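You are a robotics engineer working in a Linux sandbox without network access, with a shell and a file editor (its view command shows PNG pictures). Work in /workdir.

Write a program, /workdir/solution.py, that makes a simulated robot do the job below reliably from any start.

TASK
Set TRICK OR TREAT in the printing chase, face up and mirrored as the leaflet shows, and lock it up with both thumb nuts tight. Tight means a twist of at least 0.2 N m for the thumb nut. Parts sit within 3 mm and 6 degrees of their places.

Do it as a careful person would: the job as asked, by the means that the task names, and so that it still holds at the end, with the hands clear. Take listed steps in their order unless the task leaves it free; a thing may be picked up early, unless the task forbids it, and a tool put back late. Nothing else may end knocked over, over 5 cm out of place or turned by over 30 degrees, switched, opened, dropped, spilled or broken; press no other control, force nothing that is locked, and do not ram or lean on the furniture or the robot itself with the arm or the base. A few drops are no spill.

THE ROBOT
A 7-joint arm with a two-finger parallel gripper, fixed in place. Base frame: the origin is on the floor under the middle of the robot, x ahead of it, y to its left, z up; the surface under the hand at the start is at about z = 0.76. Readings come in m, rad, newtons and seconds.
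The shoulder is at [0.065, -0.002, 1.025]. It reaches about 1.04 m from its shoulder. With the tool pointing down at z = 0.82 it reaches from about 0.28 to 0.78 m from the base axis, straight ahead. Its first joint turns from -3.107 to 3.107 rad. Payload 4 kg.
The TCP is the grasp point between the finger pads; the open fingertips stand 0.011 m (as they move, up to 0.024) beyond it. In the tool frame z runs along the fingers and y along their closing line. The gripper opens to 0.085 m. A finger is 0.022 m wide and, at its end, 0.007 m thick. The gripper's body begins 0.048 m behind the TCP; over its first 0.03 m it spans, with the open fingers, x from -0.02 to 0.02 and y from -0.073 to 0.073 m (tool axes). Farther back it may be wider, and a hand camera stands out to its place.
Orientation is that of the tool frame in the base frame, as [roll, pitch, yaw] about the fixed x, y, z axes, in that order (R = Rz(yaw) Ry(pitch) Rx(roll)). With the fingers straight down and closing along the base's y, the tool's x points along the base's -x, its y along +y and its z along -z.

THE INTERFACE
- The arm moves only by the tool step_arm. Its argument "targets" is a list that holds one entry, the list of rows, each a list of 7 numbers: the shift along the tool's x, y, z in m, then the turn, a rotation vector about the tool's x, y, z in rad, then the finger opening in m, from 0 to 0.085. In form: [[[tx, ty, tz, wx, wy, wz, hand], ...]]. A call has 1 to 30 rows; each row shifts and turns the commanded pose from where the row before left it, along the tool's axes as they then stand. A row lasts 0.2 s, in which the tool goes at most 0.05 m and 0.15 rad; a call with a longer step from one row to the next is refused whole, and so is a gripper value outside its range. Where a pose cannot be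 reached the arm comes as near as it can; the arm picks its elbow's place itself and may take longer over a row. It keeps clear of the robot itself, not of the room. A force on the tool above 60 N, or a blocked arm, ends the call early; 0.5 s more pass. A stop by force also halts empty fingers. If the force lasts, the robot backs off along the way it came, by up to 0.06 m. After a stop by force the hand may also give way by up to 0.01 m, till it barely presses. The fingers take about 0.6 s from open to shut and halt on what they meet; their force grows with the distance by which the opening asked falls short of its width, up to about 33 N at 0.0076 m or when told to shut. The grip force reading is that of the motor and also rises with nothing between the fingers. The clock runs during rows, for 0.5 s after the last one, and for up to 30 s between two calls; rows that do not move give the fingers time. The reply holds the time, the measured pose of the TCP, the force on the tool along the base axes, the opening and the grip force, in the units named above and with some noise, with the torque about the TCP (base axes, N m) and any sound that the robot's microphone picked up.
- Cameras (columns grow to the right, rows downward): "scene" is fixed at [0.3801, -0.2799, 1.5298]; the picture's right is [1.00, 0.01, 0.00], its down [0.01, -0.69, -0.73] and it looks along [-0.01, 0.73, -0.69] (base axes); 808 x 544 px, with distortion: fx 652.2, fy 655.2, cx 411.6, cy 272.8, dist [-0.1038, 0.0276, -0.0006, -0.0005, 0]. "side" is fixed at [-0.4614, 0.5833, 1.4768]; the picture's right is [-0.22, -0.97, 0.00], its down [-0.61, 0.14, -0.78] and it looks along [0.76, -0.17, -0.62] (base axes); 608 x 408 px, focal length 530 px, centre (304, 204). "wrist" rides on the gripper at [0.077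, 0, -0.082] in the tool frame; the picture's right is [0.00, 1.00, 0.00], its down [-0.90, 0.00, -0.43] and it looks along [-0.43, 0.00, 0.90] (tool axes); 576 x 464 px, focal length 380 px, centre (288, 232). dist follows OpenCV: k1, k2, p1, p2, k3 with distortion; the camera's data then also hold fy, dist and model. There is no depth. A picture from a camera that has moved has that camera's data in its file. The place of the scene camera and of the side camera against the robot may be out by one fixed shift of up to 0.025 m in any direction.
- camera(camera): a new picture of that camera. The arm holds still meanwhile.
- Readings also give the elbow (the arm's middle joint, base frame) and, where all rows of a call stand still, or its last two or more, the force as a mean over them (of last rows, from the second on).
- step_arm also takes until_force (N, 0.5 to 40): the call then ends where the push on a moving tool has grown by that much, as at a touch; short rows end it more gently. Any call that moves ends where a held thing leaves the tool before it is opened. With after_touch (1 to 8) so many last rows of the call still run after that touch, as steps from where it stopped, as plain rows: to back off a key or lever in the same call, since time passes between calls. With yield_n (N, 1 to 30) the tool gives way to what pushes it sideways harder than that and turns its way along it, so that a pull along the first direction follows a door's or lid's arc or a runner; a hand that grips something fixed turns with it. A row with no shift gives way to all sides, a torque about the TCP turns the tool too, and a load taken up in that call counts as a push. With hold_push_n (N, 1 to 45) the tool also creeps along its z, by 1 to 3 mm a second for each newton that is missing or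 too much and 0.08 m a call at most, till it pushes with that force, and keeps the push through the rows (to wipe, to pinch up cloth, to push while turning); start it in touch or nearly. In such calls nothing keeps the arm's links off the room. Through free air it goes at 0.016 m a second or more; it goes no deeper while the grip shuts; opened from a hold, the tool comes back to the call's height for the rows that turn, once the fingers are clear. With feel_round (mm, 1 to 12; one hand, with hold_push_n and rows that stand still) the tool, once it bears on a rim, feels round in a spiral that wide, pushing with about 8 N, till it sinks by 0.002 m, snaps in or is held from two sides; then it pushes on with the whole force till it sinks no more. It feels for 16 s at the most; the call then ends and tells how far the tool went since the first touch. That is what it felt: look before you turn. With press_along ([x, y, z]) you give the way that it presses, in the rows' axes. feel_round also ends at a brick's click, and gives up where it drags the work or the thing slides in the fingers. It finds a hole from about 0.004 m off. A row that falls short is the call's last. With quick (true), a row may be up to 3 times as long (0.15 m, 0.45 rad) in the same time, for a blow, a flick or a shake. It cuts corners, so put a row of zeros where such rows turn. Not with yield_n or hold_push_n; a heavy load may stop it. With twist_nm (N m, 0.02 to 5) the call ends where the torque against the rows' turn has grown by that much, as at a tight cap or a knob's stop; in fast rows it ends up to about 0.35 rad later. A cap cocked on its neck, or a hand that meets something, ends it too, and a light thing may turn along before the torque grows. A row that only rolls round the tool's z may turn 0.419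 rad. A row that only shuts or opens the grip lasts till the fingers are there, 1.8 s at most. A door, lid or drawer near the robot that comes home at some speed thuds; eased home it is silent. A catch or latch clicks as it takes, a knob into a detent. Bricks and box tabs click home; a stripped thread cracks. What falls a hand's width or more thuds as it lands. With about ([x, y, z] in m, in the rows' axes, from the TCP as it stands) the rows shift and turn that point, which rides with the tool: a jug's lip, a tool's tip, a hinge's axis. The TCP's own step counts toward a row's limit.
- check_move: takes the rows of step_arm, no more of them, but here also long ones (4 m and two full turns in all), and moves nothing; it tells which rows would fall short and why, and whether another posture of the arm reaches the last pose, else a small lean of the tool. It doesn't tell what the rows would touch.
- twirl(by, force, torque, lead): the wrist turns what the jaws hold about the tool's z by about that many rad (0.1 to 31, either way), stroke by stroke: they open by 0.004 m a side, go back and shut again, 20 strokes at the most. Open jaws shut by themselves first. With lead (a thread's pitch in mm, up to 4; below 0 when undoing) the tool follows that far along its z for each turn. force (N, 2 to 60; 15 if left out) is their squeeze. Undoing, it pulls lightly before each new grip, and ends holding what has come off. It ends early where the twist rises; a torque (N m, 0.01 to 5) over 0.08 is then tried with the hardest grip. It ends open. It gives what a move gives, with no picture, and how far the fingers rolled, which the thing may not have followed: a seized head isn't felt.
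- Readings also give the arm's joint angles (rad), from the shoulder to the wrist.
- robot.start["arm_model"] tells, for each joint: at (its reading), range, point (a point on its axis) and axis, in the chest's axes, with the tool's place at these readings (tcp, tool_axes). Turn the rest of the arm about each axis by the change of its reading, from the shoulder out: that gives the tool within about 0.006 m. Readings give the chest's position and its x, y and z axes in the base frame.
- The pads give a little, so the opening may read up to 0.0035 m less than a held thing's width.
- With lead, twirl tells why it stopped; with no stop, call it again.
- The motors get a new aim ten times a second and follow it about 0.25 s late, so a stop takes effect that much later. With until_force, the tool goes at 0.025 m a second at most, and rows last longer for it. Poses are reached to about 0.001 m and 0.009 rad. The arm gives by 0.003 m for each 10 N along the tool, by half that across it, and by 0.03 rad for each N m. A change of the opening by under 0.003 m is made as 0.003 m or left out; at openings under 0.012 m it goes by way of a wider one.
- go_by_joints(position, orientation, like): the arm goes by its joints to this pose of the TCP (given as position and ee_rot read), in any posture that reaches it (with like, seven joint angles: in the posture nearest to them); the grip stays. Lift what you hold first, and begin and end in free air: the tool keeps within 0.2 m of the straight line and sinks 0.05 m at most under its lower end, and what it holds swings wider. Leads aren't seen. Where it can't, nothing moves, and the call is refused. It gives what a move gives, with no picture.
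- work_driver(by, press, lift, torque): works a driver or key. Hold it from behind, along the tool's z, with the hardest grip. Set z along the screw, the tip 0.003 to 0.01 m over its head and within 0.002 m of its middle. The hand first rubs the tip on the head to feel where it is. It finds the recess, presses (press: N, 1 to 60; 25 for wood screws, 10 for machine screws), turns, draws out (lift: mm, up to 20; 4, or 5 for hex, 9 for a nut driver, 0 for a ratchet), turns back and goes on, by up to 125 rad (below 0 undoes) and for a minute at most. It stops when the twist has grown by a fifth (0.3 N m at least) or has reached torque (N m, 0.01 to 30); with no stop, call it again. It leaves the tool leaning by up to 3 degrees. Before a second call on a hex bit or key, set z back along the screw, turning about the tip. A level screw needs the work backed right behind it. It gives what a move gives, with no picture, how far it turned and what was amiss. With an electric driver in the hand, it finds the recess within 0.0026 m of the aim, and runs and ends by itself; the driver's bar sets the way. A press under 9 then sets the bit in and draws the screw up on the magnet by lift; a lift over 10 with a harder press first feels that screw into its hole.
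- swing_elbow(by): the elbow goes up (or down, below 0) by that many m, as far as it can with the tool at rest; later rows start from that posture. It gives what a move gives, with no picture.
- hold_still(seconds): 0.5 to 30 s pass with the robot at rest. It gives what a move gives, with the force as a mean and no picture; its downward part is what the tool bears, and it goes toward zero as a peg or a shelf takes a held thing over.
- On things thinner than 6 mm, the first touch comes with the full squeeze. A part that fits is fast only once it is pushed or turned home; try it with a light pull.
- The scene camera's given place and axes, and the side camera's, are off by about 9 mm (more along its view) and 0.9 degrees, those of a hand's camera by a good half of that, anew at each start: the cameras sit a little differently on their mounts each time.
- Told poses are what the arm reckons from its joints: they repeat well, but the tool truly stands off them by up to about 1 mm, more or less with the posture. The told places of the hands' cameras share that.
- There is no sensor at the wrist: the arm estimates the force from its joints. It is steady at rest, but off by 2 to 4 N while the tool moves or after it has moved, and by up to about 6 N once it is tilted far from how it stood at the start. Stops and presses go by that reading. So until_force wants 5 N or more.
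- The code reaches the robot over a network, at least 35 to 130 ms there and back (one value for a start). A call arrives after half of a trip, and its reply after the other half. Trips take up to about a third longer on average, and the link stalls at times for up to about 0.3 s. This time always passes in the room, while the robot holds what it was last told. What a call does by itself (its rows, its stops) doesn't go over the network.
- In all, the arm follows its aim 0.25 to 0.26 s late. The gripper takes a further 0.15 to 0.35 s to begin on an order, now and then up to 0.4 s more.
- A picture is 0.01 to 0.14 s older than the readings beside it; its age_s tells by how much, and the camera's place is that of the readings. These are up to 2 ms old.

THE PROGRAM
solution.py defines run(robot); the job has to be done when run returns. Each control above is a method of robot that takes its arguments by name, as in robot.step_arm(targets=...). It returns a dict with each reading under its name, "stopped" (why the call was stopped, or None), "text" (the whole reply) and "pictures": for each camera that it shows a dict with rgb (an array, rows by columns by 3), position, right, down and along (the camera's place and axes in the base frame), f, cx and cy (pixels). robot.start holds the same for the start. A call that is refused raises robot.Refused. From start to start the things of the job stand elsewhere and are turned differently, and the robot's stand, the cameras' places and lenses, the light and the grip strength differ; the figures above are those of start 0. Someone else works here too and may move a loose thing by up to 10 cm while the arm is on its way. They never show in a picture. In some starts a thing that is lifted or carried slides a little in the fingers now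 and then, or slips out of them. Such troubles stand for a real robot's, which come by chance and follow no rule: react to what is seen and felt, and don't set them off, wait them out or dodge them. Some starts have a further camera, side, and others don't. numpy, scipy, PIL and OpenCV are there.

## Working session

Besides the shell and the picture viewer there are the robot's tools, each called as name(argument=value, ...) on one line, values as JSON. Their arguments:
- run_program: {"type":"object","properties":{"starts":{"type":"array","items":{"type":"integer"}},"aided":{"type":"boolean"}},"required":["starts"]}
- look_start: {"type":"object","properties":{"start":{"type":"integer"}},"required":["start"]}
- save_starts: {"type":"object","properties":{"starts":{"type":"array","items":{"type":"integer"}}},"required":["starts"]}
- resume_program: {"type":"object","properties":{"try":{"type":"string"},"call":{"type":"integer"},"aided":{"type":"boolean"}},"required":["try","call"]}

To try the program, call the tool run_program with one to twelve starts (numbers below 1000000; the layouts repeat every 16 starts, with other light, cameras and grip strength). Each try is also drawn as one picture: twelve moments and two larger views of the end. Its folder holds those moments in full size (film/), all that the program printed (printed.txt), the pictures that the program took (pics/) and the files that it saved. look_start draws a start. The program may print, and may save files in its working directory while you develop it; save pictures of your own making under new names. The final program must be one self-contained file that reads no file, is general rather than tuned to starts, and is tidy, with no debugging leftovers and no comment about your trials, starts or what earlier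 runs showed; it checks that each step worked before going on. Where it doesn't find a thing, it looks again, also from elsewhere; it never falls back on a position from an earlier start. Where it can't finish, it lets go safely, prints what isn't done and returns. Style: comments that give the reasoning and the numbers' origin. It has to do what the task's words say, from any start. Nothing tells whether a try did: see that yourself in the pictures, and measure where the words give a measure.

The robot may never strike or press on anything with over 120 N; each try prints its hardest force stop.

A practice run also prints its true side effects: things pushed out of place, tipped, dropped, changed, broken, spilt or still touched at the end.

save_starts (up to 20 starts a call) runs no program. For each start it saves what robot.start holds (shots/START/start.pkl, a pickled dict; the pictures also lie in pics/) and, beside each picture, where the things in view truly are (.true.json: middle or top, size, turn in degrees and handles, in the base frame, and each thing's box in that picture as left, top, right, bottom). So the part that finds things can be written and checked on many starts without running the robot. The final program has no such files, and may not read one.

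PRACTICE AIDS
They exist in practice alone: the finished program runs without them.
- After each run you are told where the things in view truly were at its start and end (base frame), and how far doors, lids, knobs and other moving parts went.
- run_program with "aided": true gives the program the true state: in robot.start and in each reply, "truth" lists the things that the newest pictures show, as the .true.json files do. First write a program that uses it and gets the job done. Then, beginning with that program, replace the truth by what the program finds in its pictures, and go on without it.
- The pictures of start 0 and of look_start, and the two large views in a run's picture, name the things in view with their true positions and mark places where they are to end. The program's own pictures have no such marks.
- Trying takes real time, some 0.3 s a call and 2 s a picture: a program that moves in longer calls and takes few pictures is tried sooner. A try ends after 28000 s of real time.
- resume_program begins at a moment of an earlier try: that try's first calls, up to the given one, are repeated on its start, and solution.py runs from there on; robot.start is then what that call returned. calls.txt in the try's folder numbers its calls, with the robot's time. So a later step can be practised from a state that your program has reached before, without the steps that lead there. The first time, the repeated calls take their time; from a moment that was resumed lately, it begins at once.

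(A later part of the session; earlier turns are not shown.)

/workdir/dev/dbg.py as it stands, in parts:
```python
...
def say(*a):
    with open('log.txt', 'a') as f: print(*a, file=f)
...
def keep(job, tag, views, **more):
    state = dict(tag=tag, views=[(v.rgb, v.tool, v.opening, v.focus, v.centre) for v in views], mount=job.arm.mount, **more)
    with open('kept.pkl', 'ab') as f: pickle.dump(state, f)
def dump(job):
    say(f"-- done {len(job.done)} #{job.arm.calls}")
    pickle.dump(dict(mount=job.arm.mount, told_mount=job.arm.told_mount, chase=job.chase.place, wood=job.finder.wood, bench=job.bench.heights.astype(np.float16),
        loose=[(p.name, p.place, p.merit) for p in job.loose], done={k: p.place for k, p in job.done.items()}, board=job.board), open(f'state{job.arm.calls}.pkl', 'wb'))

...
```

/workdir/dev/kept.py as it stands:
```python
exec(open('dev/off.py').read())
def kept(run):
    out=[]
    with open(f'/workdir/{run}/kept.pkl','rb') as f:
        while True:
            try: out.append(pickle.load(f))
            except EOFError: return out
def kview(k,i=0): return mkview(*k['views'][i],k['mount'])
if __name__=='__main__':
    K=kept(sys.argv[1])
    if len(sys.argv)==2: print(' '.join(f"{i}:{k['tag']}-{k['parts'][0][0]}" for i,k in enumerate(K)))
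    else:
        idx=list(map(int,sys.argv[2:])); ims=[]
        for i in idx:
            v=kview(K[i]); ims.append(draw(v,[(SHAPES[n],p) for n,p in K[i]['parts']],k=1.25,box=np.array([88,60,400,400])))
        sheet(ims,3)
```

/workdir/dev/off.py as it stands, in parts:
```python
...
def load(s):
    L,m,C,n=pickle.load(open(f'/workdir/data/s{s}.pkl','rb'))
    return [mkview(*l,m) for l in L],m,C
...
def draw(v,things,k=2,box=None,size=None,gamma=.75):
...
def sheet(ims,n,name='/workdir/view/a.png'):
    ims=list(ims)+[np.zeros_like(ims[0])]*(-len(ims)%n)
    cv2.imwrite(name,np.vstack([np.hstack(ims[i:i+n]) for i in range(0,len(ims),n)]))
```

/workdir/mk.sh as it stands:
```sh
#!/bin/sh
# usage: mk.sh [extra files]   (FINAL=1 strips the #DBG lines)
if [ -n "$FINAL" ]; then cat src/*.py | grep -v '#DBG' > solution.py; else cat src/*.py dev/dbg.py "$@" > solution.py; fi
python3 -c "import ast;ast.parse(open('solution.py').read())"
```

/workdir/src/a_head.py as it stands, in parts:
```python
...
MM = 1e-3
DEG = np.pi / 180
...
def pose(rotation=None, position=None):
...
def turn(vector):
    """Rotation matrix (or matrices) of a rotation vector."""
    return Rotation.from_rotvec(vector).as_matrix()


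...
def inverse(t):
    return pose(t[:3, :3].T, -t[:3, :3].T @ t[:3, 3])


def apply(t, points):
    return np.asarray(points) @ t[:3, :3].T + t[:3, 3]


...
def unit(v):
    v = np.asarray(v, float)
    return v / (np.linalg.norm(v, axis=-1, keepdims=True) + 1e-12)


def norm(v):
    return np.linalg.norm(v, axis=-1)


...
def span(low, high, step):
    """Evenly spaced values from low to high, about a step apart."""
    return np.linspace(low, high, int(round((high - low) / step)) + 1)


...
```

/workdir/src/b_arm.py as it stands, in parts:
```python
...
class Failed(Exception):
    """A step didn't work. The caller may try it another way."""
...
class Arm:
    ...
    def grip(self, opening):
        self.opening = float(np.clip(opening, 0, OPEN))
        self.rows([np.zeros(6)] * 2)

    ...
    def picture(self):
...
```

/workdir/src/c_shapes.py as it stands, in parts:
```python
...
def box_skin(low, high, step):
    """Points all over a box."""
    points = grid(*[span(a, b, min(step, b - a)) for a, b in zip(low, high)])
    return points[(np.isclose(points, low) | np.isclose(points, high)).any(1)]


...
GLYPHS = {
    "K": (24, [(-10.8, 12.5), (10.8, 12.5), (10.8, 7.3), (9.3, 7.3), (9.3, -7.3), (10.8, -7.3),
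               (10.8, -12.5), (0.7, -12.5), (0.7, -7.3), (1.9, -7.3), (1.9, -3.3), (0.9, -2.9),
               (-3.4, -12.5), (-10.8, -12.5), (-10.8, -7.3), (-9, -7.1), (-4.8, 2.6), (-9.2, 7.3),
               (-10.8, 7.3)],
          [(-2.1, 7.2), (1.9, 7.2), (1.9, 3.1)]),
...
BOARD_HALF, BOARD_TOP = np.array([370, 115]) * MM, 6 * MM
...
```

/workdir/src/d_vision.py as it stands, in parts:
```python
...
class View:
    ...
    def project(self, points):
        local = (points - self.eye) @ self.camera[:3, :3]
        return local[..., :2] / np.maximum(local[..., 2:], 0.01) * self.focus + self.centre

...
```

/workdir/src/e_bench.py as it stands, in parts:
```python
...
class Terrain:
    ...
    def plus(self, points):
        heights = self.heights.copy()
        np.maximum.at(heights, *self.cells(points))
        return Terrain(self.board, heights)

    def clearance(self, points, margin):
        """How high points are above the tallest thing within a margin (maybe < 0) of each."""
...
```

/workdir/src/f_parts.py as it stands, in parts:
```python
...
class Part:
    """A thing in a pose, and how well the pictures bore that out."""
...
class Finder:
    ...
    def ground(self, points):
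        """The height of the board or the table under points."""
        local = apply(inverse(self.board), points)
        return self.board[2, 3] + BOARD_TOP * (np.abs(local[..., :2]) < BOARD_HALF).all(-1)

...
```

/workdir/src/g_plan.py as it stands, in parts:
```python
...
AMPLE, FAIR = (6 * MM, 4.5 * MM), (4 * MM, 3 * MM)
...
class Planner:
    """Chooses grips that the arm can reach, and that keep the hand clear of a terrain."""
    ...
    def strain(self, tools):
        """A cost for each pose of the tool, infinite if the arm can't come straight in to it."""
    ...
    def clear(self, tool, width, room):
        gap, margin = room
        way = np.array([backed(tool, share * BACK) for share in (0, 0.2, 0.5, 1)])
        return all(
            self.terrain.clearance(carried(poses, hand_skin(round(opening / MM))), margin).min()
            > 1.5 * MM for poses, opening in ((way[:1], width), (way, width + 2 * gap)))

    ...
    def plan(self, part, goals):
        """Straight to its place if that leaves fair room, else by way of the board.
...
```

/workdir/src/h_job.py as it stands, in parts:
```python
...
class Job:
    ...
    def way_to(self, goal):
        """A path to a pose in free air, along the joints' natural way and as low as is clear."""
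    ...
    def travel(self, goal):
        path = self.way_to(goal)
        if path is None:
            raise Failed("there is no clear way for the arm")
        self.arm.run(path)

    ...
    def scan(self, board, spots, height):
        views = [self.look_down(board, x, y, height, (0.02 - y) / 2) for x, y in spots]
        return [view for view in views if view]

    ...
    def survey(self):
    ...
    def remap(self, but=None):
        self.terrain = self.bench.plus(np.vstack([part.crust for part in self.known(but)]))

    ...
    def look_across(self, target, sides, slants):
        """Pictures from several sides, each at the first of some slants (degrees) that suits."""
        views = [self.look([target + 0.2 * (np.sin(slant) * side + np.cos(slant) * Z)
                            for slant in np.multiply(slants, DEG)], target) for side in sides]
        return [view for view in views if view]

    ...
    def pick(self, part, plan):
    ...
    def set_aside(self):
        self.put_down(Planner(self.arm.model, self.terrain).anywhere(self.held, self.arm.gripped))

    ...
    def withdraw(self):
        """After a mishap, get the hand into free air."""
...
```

```bash
cd /workdir && cat src/b_arm.py | sed -n 1,226p
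```

```text
# ---------------------------------------------------------------------------------- the robot

OPEN = 0.085
# The wrist camera's place in the tool frame, by design. Its true place is found on each run.
MOUNT = pose(turn([-0.34757, -0.34830, 1.54304]), [0.0768, 0, -0.0812])


class Failed(Exception):
    """A step didn't work. The caller may try it another way."""


class Refused(Failed):
    """The robot wouldn't begin on a move."""


def fingertip(opening):
    """How far the fingertips stand beyond the TCP. They swing on an arc as the jaws shut."""
    return np.interp(opening / MM, [12.4, 20.5, 30.4, 40.3, 55.2, 70.4, 85.3],
                     [24.26, 24.09, 23.46, 22.41, 19.9, 16.25, 10.91]) * MM


def hand_boxes(opening):
    """Boxes (low corner, high corner) in the tool frame that enclose the hand.

    The first two are the fingertips, and the first six the whole fingers.
    """
    half, tip = opening / 2 / MM, fingertip(opening) / MM
    boxes = []
    for wide, thick, back, front in ((11, 7, tip - 12, tip), (11, 14, tip - 38, tip - 12),
                                     (20, 32, -60, tip - 38)):
        boxes += [[(-wide, half, back), (wide, half + thick, front)],
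                  [(-wide, -half - thick, back), (wide, -half, front)]]
    boxes += [[(-20, -73, -100), (20, 73, -48)],      # palm and linkage
              [(-45, -45, -360), (45, 45, -95)],      # wrist
              [(-63, -19, -115), (-20, 19, -73)],     # box on the palm's back
              [(20, -18, -118), (105, 18, -72)],      # camera
              [(30, -46, -162), (88, 46, -128)]]      # white housing above it
    return np.array(boxes) * MM


class Kinematics:
    """The arm's model, solved in closed form for elbow-up postures (third joint at zero)."""

    def __init__(self, start):
        model = start["arm_model"]
        self.at, self.limits = np.array(model["at"]), np.array(model["range"])
        chest = pose(np.array(start["chest axes"]).T, start["chest position"])
        self.points = apply(chest, model["point"])
        self.axes = unit(np.array(model["axis"]) @ chest[:3, :3].T)
        self.tool = chest @ pose(np.array(model["tool_axes"]).T, model["tcp"])
        # With all joints at zero the arm points straight up, which lays out its lengths.
        links = [t[0] for t in self.links(np.zeros((1, 7)))]
        points = np.array([apply(t, p) for t, p in zip(links, self.points)])
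        self.upright = links[-1] @ self.tool
        self.shoulder = np.r_[points[0, :2], points[1, 2]]
        self.upper, self.fore, self.hand = np.diff([*points[1::2, 2], self.upright[2, 3]])
        self.aside = self.shoulder[1] - self.upright[1, 3]

    def links(self, joints):
        total = np.tile(np.eye(4), (len(joints), 1, 1))
        for change, point, axis in zip((joints - self.at).T, self.points, self.axes):
            step = np.tile(np.eye(4), (len(joints), 1, 1))
            step[:, :3, :3] = turn(change[:, None] * axis)
            step[:, :3, 3] = point - step[:, :3, :3] @ point
            total = total @ step
            yield total

    def forward(self, joints):
        return list(self.links(joints))[-1] @ self.tool

    def solve(self, poses):
        """Joint angles for each pose, and how far (rad) they keep from trouble: < 0 is too near."""
        poses = np.reshape(poses, (-1, 4, 4))
        wrist = poses[:, :3, 3] - self.hand * poses[:, :3, 2] - self.shoulder
        out = np.sqrt(np.maximum(norm(wrist[:, :2]) ** 2 - self.aside ** 2, 1e-6))
        q = np.zeros((len(poses), 7))
        q[:, 0] = np.arctan2(wrist[:, 1], wrist[:, 0]) + np.arctan2(self.aside, out)
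        q[:, 3] = np.arccos(np.clip((out ** 2 + wrist[:, 2] ** 2 - self.upper ** 2 - self.fore ** 2)
                                    / (2 * self.upper * self.fore), -1, 1))
        q[:, 1] = np.arctan2(out, wrist[:, 2]) - np.arctan2(
            self.fore * np.sin(q[:, 3]), self.upper + self.fore * np.cos(q[:, 3]))
        forearm = turn(q[:, :1] * Z) @ turn((q[:, 1:2] + q[:, 3:4]) * Y)
        rest = forearm.transpose(0, 2, 1) @ poses[:, :3, :3] @ self.upright[:3, :3].T
        q[:, 4] = -np.arctan2(rest[:, 1, 2], rest[:, 0, 2])
        q[:, 5] = np.arccos(np.clip(rest[:, 2, 2], -1, 1))
        q[:, 6] = -np.arctan2(rest[:, 2, 1], -rest[:, 2, 0])
        room = np.minimum(q - self.limits[:, 0], self.limits[:, 1] - q).min(1) - 0.08
        # A straight elbow or a straight wrist is singular, and so is a wrist over the base.
        return q, np.minimum.reduce([room, q[:, 3] - 0.4, q[:, 5] - 0.3, 5 * (out - 0.15)])


class Arm:
    """Moves the tool to poses, and takes wrist pictures."""

    def __init__(self, robot):
        self.robot = robot
        self.model = Kinematics(robot.start)
        # The camera's told place is a little truer than the TCP's reading. This is the difference
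        # at the last picture; all poses outside this class are in the camera's terms.
        self.offset = np.zeros(3)
        self.opening = OPEN
        self.calls = 0 #DBG
        self.gripped = None                           # the width of what is in the fingers
        self.note(robot.start)
        self.aim = self.told
        # The camera may be told as standing a little farther along its own axis.
        told_eye = apply(inverse(self.told @ MOUNT), robot.start["pictures"]["wrist"]["position"])
        self.mount = self.told_mount = MOUNT @ pose(position=told_eye * Z)

    def note(self, reply):
        self.reply = reply
        self.told = pose(Rotation.from_euler("xyz", reply["ee_rot"]).as_matrix(), reply["position"])
        self.joints = np.array(reply["joint angles"])
        self.force = np.array(reply["ft_force"])
        self.width = reply["grip_width"]

    @property
    def tool(self):
        return shifted(self.told, self.offset)

    @property
    def target(self):
        return shifted(self.aim, self.offset)

    def call(self, control, **arguments):
        self.calls += 1 #DBG
        try:
            self.note(getattr(self.robot, control)(**arguments))
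        except self.robot.Refused as refusal:
            raise Refused(f"{control} was refused: {refusal}") from None
        if self.reply["stopped"]: say("   stop", control, self.reply["stopped"], self.force) #DBG
        if self.gripped and self.width < self.gripped - 0.006:
            self.gripped, self.aim = None, self.told
            raise Failed("the part slipped out of the fingers")
        return self.reply["stopped"]

    def rows(self, rows, **stops):
        return self.call("step_arm", targets=[[[*map(float, row), float(self.opening)]
                                               for row in rows]], **stops)

    def follow(self, poses, rest=1, **stops):
        """Go through poses, one a row. Returns why the arm stopped short, or None."""
        path = np.array([self.aim, *(shifted(goal, -self.offset) for goal in poses)])
        rows = [np.r_[(b - a)[:3, 3] @ a[:3, :3], turn_between(a, b) @ a[:3, :3]]
                for a, b in zip(path, path[1:])] + [np.zeros(6)] * rest
        self.aim, stopped = path[-1], None
        while rows and not stopped:
            stopped, rows = self.rows(rows[:30], **stops), rows[30:]
        if not stopped and norm((self.told - self.aim)[:3, 3]) > 0.008:
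            stopped = "fell short"
        if stopped and "row's line" in stopped:       # at a touch, the command stays on the path
            path = np.concatenate([line(a, b, 0.0002) for a, b in zip(path, path[1:])])
            self.aim = path[norm((path - self.told)[:, :3, 3]).argmin()]
        elif stopped:
            self.aim = self.told
        return stopped

    def move(self, goal, step=0.02, **options):
        return self.follow(line(self.target, goal, step), **options)

    def feel_down(self, goal, slow):
        """Come straight down to a goal till something is met, gently over the last stretch."""
        above = shifted(goal, min(slow, self.target[2, 3] - goal[2, 3]) * Z)
        return self.follow(np.r_[line(self.target, above, 0.004), line(above, goal, 0.0018)],
                           until_force=7)

    def swing(self, goal):
        """Go to a nearby pose by the joints, which puts the elbow back in its place."""
        aim = shifted(goal, -self.offset)
        angles = Rotation.from_matrix(aim[:3, :3]).as_euler("xyz").tolist()
        try:
            stopped = self.call("go_by_joints", position=aim[:3, 3].tolist(), orientation=angles,
                                like=self.model.solve(aim)[0][0].tolist())
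            self.aim = self.told if stopped else aim
        except Refused:                               # raising the elbow does nearly as well
            say("   elbow", self.joints, self.model.solve(aim), six(aim, self.told, np.eye(3))) #DBG
            stopped = self.call("swing_elbow", by=0.15) or self.move(goal)
            say("   elbow", self.joints, stopped) #DBG
        if stopped:
            raise Failed(f"the arm was stopped on its way: {stopped}")

    def run(self, path):
        """Follow a long path in pieces. Left alone, the elbow sags and joints hit their ends."""
        for piece in np.array_split(path, 1 + len(path) // 16):
            stopped = self.follow(piece)
            if stopped and norm(self.force) > 20:
                raise Failed(f"the arm was stopped on its way: {stopped}")
            if stopped or np.abs(self.joints - self.model.solve(piece[-1])[0]).max() > 0.25:
                self.swing(piece[-1])

    def grip(self, opening):
        self.opening = float(np.clip(opening, 0, OPEN))
        self.rows([np.zeros(6)] * 2)

    def grasp(self, width):
        """Shut the fingers with their whole force, which takes 7.6 mm of overlap."""
        self.grip(width - 0.01)
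        self.rows([np.zeros(6)] * 2)
        if not -0.005 < self.width - width < 0.004:
            raise Failed(f"the fingers shut to {self.width / MM:.0f} mm, not {width / MM:.0f}")
        self.gripped = width

    def release(self, opening):
        self.gripped = None
        self.grip(opening)
        self.rows([np.zeros(6)] * 2)

    def twirl(self, by, torque):
        """Screw down what is between the fingers, on a thread of 1 mm pitch. They end open."""
        self.gripped = None
        stopped = self.call("twirl", by=float(by), force=15, torque=torque, lead=1)
        self.aim, self.opening = self.told, self.width
        return stopped

    def picture(self):
        self.calls += 1 #DBG
        if norm((self.told - self.aim)[:3, 3]) > 0.0015: say("   resync", six(self.aim, self.told, np.eye(3))) #DBG
        # After a stop the commanded pose is only known roughly. In free air the reading gives it.
        if norm((self.told - self.aim)[:3, 3]) > 0.0015:
            self.aim = self.told
        picture = self.robot.camera(camera="wrist")["pictures"]["wrist"]
        view = View(picture, self.told_mount, self.mount, self.width)
        self.offset = view.tool[:3, 3] - self.told[:3, 3]
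        return view
```

```bash
cd /workdir && ls runs/031_start62/pics | grep -c true; cat runs/031_start62/pics/999_wrist.json | head -c 900; echo; sed -n 1,5p runs/031_start62/calls.txt | cut -c1-200; cat > dev/x_kept.py <<'E'
# extracts the close, face and pick records from a big kept.pkl
import pickle,sys
for run in sys.argv[1:]:
    out=[];n=0
    with open(f'/workdir/runs/{run}/kept.pkl','rb') as f, open(f'/workdir/data/{run}_close.pkl','wb') as g:
        while True:
            try: k=pickle.load(f)
            except EOFError: break
            if k['tag'] in('close','face','pick'): k['n']=n; pickle.dump(k,g); out.append(k['tag'])
            n+=1
    print(run,{t:out.count(t) for t in set(out)})
E
python3 dev/x_kept.py 031_start62 031_start23 031_start8 031_start17; ls -la data | tail
```

```text
0
{"position": [0.5246, 0.3142, 1.0333], "right": [0.7368, 0.6706, 0.0862], "down": [0.6736, -0.739, -0.0091], "along": [0.0576, 0.0648, -0.9963], "f": 380.0, "cx": 288.0, "cy": 232.0, "age_s": 0.028}
1 6.3 s step_arm
2 8.2 s go_by_joints
3 8.3 s camera
4 10.2 s step_arm
5 10.3 s camera
031_start62 {'pick': 56, 'close': 56, 'face': 21}
031_start23 {'pick': 54, 'close': 47, 'face': 28}
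031_start8 {'pick': 44, 'close': 31, 'face': 9}
031_start17 {'pick': 40, 'close': 24, 'face': 4}
-rw-r--r--  1 agent agent  21656292 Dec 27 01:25 s28.pkl
-rw-r--r--  1 agent agent  21656292 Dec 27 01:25 s29.pkl
-rw-r--r--  1 agent agent  16845749 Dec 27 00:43 s3.pkl
-rw-r--r--  1 agent agent  21656292 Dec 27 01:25 s30.pkl
-rw-r--r--  1 agent agent  16845749 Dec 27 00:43 s4.pkl
-rw-r--r--  1 agent agent  16845749 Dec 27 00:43 s5.pkl
-rw-r--r--  1 agent agent  16845749 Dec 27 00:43 s6.pkl
-rw-r--r--  1 agent agent  16845749 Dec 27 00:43 s7.pkl
-rw-r--r--  1 agent agent  16845749 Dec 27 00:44 s8.pkl
-rw-r--r--  1 agent agent  16845749 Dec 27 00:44 s9.pkl
```

```bash
cd /workdir && export OMP_NUM_THREADS=1 OPENCV_FOR_THREADS_NUM=1; cat > dev/t_f1.py <<'E'
import sys; args=sys.argv[1:]
exec(open('dev/kept.py').read().split("if __name__")[0])
def recs(run):
    with open(f'/workdir/data/{run}_close.pkl','rb') as f:
        while True:
            try: yield pickle.load(f)
            except EOFError: return
run=args[0]; want=list(map(int,args[1:])); ims=[]
for i,k in enumerate(k for k in recs(run) if k['tag']=='face'):
    if i in want:
        V=[kview(k,j) for j in range(len(k['views']))]; p=Part(*k['parts'][0])
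        row=[draw(v,[],k=300/130,box=np.r_[v.project(p.middle)-65,130,130],gamma=1) for v in V]
        ims+=row+[np.zeros_like(row[0])]*(4-len(row)); print(i,p.name,len(V),round(p.lean/DEG))
sheet(ims,4)
E
rm -f view/a.png; python3 dev/t_f1.py 031_start62 0 1 3 6
```

```text
0 C 4 90
1 C 4 90
3 T 3 99
6 pumpkin 2 162
```

View /workdir/view/a.png

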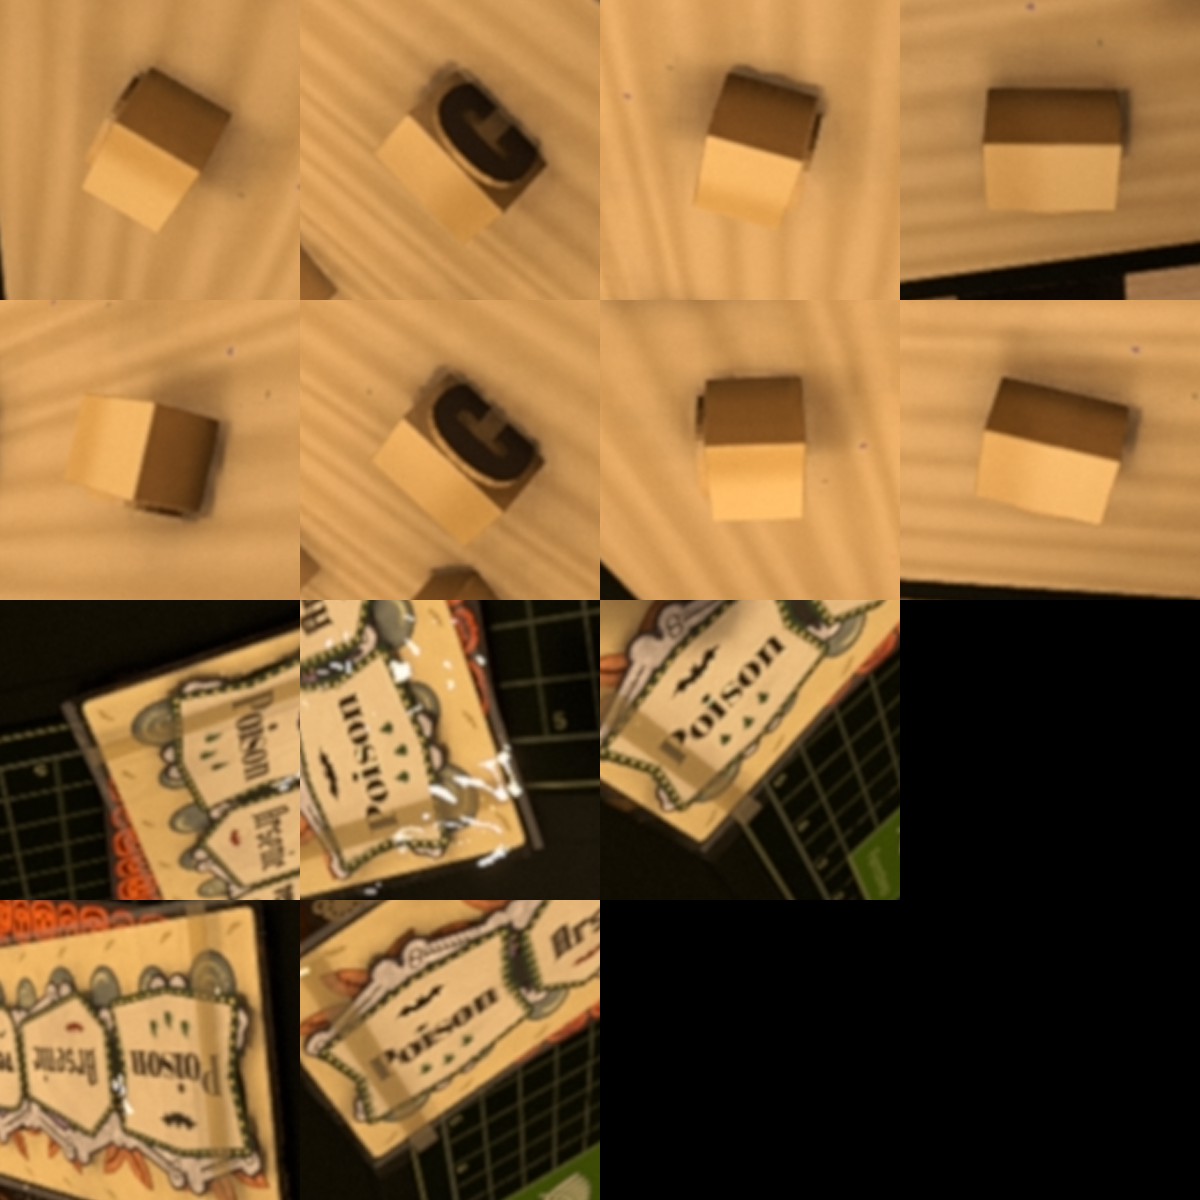

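```bash
cd /workdir && cat > dev/m_data.py <<'E'


# practice harness: tips blocks over and photographs them, with the truth
def run(robot):
    rng = np.random.default_rng(int(abs(robot.start['pictures']['scene']['position'][0]) * 1e6))
    job = Job(robot); arm = job.arm
    job.survey(); dump(job)
    truths = []
    camera = robot.camera
    class Rob:
        def __getattr__(self, n): return getattr(robot, n)
        def camera(self, **k):
            r = robot.camera(**k); truths.append(r.get('truth')); return r
    arm.robot = Rob()
    def things():
        out = []
        for t in truths:
            out += (t.get('things', []) if isinstance(t, dict) else t or [])
        return out
    blocks = [p for p in job.loose if p.name in GLYPHS]
    rng.shuffle(blocks)
    gone = []
    for part in blocks[:11]:
        try:
            job.remap(part); plan = Planner(arm.model, job.terrain).plan(part, []); job.remap()
            if not plan: continue
            job.pick(part, plan)
            P = Planner(arm.model, job.terrain); name = part.name
            for _ in range(3000):
                y = rng.choice([rng.uniform(-.09, .09), rng.choice([-1, 1]) * rng.uniform(.095, .125)], p=[.6, .4])
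                spot = apply(job.board, [rng.uniform(-.3, .3), y, BOARD_TOP])
                if job.terrain.clearance(spot[None] + 0.012 * Z, 0.04).min() < 0: continue
                a = rng.uniform(0, 2 * np.pi)
                R = turn(rng.uniform(50, 60) * DEG * np.array([np.cos(a), np.sin(a), 0])) @ turn(rng.uniform(0, 6.28) * Z) @ arm.tool[:3, :3]
                tool = pose(R, spot + rng.uniform(0.035, 0.055) * Z - R @ job.held.middle)
                if np.isfinite(P.strain(tool[None])[0]) and P.clear(tool, arm.width + 0.012, AMPLE) and job.way_to(tool) is not None: break
            else: raise Failed("no place")
            job.travel(tool)
            opening, arm.gripped = arm.opening, None
            arm.grip(arm.width + 0.012); arm.grip(opening); arm.aim = arm.told
            job.withdraw()
            spot = np.r_[job.lost[:2], job.finder.ground(job.lost)]
            job.terrain = job.terrain.plus(spot + box_skin((-0.04, -0.04, 0), (0.04, 0.04, 0.04), 0.005))
            truths.clear()
            close = [arm.picture()]
            sides = turn(np.outer([100, 180, 260], DEG * Z)) @ unit((close[0].eye - spot) * [1, 1, 0])
            close += job.look_across(spot + 0.015 * Z, sides, (35, 25, 12, 0))
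            x, y = apply(inverse(job.board), spot)[:2]
            offsets = zip(span(-0.12, 0.12, 0.04), itertools.cycle((-0.06, 0.06, 0)))
            over = job.scan(job.board, [(x + dx, np.clip(y, -0.04, 0.05) + dy) for dx, dy in offsets], 0.26)
            mine = [t for t in things() if 'block' in t['name'] and abs(t['size'][0] - GLYPHS[name][0] * MM) < 0.0006
                    and all(norm(np.array(t['centre']) - c) > 0.006 for c in gone + [p.middle for p in job.loose])]
            if not mine: say("not seen", name, truths[-1]); continue
            t = min(mine, key=lambda t: norm(np.array(t['centre']) - spot)); c = np.array(t['centre'])
            job.bench = job.bench.plus(c + box_skin((-0.018, -0.018, -0.01), (0.018, 0.018, 0.015), 0.001)); job.remap()
            sides = turn(np.outer([45, 135, 225, 315], DEG * Z)) @ unit(c * [1, 1, 0])
            low = job.look_across(c + np.r_[rng.normal(0, .003, 2), 0], sides, (50, 42, 35, 25))
            say("sample", name, t, len(close), len(over), len(low))
            keep(job, "sample", close + over + low, parts=[], counts=(len(close), len(over), len(low)), name=name, truth=t, spot=spot, gone=list(gone),
                 known=[(p.name, p.place) for p in job.known()], board=job.board, wood=job.finder.wood)
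            gone.append(c)
        except Failed as f:
            say("FAILED", f)
            try:
                job.withdraw()
                if job.held: job.set_aside()
            except Failed: pass
            if job.lost is not None:
                job.bench = job.bench.plus(job.lost + box_skin((-0.03, -0.03, -0.01), (0.03, 0.03, 0.015), 0.001)); job.remap()
E
cat src/e_bench.py | sed -n 60,140p; ./mk.sh dev/m_data.py; python3 - <<'E'
import json
for s in range(16):
    T=json.load(open(f'/workdir/shots/{s}/pics/000_scene.true.json'))['things']
    print(s,[(i,t['tilt']) for i,t in enumerate(T) if t['tilt']>25])
E
```

```text
        self.heights = np.full(size, -1, np.float32) if heights is None else heights
        self.grown = {}

    @staticmethod
    def unknown(board):
        """What to assume before the survey: tall things behind the board, low ones elsewhere."""
        terrain = Terrain(board)
        terrain.heights[:] = np.where(terrain.places()[..., 1] > 0.22, 0.32, 0.1)
        return terrain

    @staticmethod
    def surveyed(board, points):
        """The table, the board, and the clutter that stereo points show beside and behind it."""
        terrain = Terrain(board)
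        x, y = np.moveaxis(terrain.places(), 2, 0)
        terrain.heights[:] = 0
        local = apply(terrain.back, points)
        points = points[(np.abs(local[:, :2]) > BOARD_HALF + 0.006).any(1)
                        & (local[:, 1] > -BOARD_HALF[1]) & (local[:, 2] > 0.005)]
        # False matches come as small specks; real things are 25 mm across at least.
        links = cKDTree(points).query_pairs(0.003, output_type="ndarray")
        count, label = sparse.csgraph.connected_components(
            sparse.coo_matrix((np.ones(len(links)), links.T), (len(points),) * 2), directed=False)
        points = points[np.bincount(label, minlength=count)[label] > 250]
        heights = cv2.morphologyEx(terrain.plus(points).heights, cv2.MORPH_CLOSE, np.ones((13, 3)))
        # Stereo only shows the foot of a tall thing. Take each to rise backwards as steeply as the
        # leaflet does (62 degrees), and take the unseen outskirts to be cluttered too.
        foot = np.where(heights > 0.028, heights - 2 * y, -0.4)
        slope = np.minimum(np.maximum.accumulate(foot, axis=1) + 2 * y, 0.3)
        terrain.heights[:] = np.maximum.reduce([
            heights, slope, 0.1 * (abs(x) > 0.58),
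            BOARD_TOP * ((abs(x) < BOARD_HALF[0]) & (abs(y) < BOARD_HALF[1]))])
        return terrain

    def cells(self, points):
        local = apply(self.back, points)
        index = ((local[..., :2] - self.LOW) / self.CELL).astype(int)
        return (np.clip(index[..., 0], 0, self.heights.shape[0] - 1),
                np.clip(index[..., 1], 0, self.heights.shape[1] - 1)), local[..., 2]

    def places(self):
        """The cells' middles in the board's frame."""
        return self.LOW + (np.stack(np.indices(self.heights.shape), -1) + 0.5) * self.CELL

    def plus(self, points):
        heights = self.heights.copy()
        np.maximum.at(heights, *self.cells(points))
        return Terrain(self.board, heights)

    def clearance(self, points, margin):
        """How high points are above the tallest thing within a margin (maybe < 0) of each."""
        if margin not in self.grown:
            size = 2 * int(round(abs(margin) / self.CELL)) + 1
            self.grown[margin] = (cv2.dilate if margin > 0 else cv2.erode)(
                self.heights, cv2.getStructuringElement(cv2.MORPH_ELLIPSE, (size, size)))
        index, height = self.cells(points)
        return height - self.grown[margin][index]


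@functools.cache
def hand_skin(millimetres):
    """Points on the hand at an opening, closest together on the fingertips."""
    steps = np.array([3, 3, 5, 5, 9, 9, 11, 15, 12, 10, 12]) * MM
    points = [box_skin(*box, step) for box, step in zip(hand_boxes(millimetres * MM), steps)]
    # The wrist is round.
    points[7][:, :2] *= np.minimum(1, 0.045 / (norm(points[7][:, :2]) + 1e-9))[:, None]
    return np.vstack(points)


def carried(poses, points):
    """Points of the tool frame, at each of several poses."""
    return points @ poses[:, :3, :3].transpose(0, 2, 1) + poses[:, None, :3, 3]


def camera_poses(eye, target):
    """Camera poses at an eye that look at a target, rolled all the way round."""
    along = unit(target - eye)
    first = swing_onto(Z, along)
    return [pose(first @ turn(roll * Z), eye) for roll in span(0, 345, 15) * DEG]


0 []
1 []
2 []
3 []
4 []
5 []
6 [(11, 90)]
7 []
8 []
9 [(3, 90)]
10 [(6, 90)]
11 []
12 [(15, 90)]
13 [(6, 90)]
14 [(12, 74)]
15 []
```

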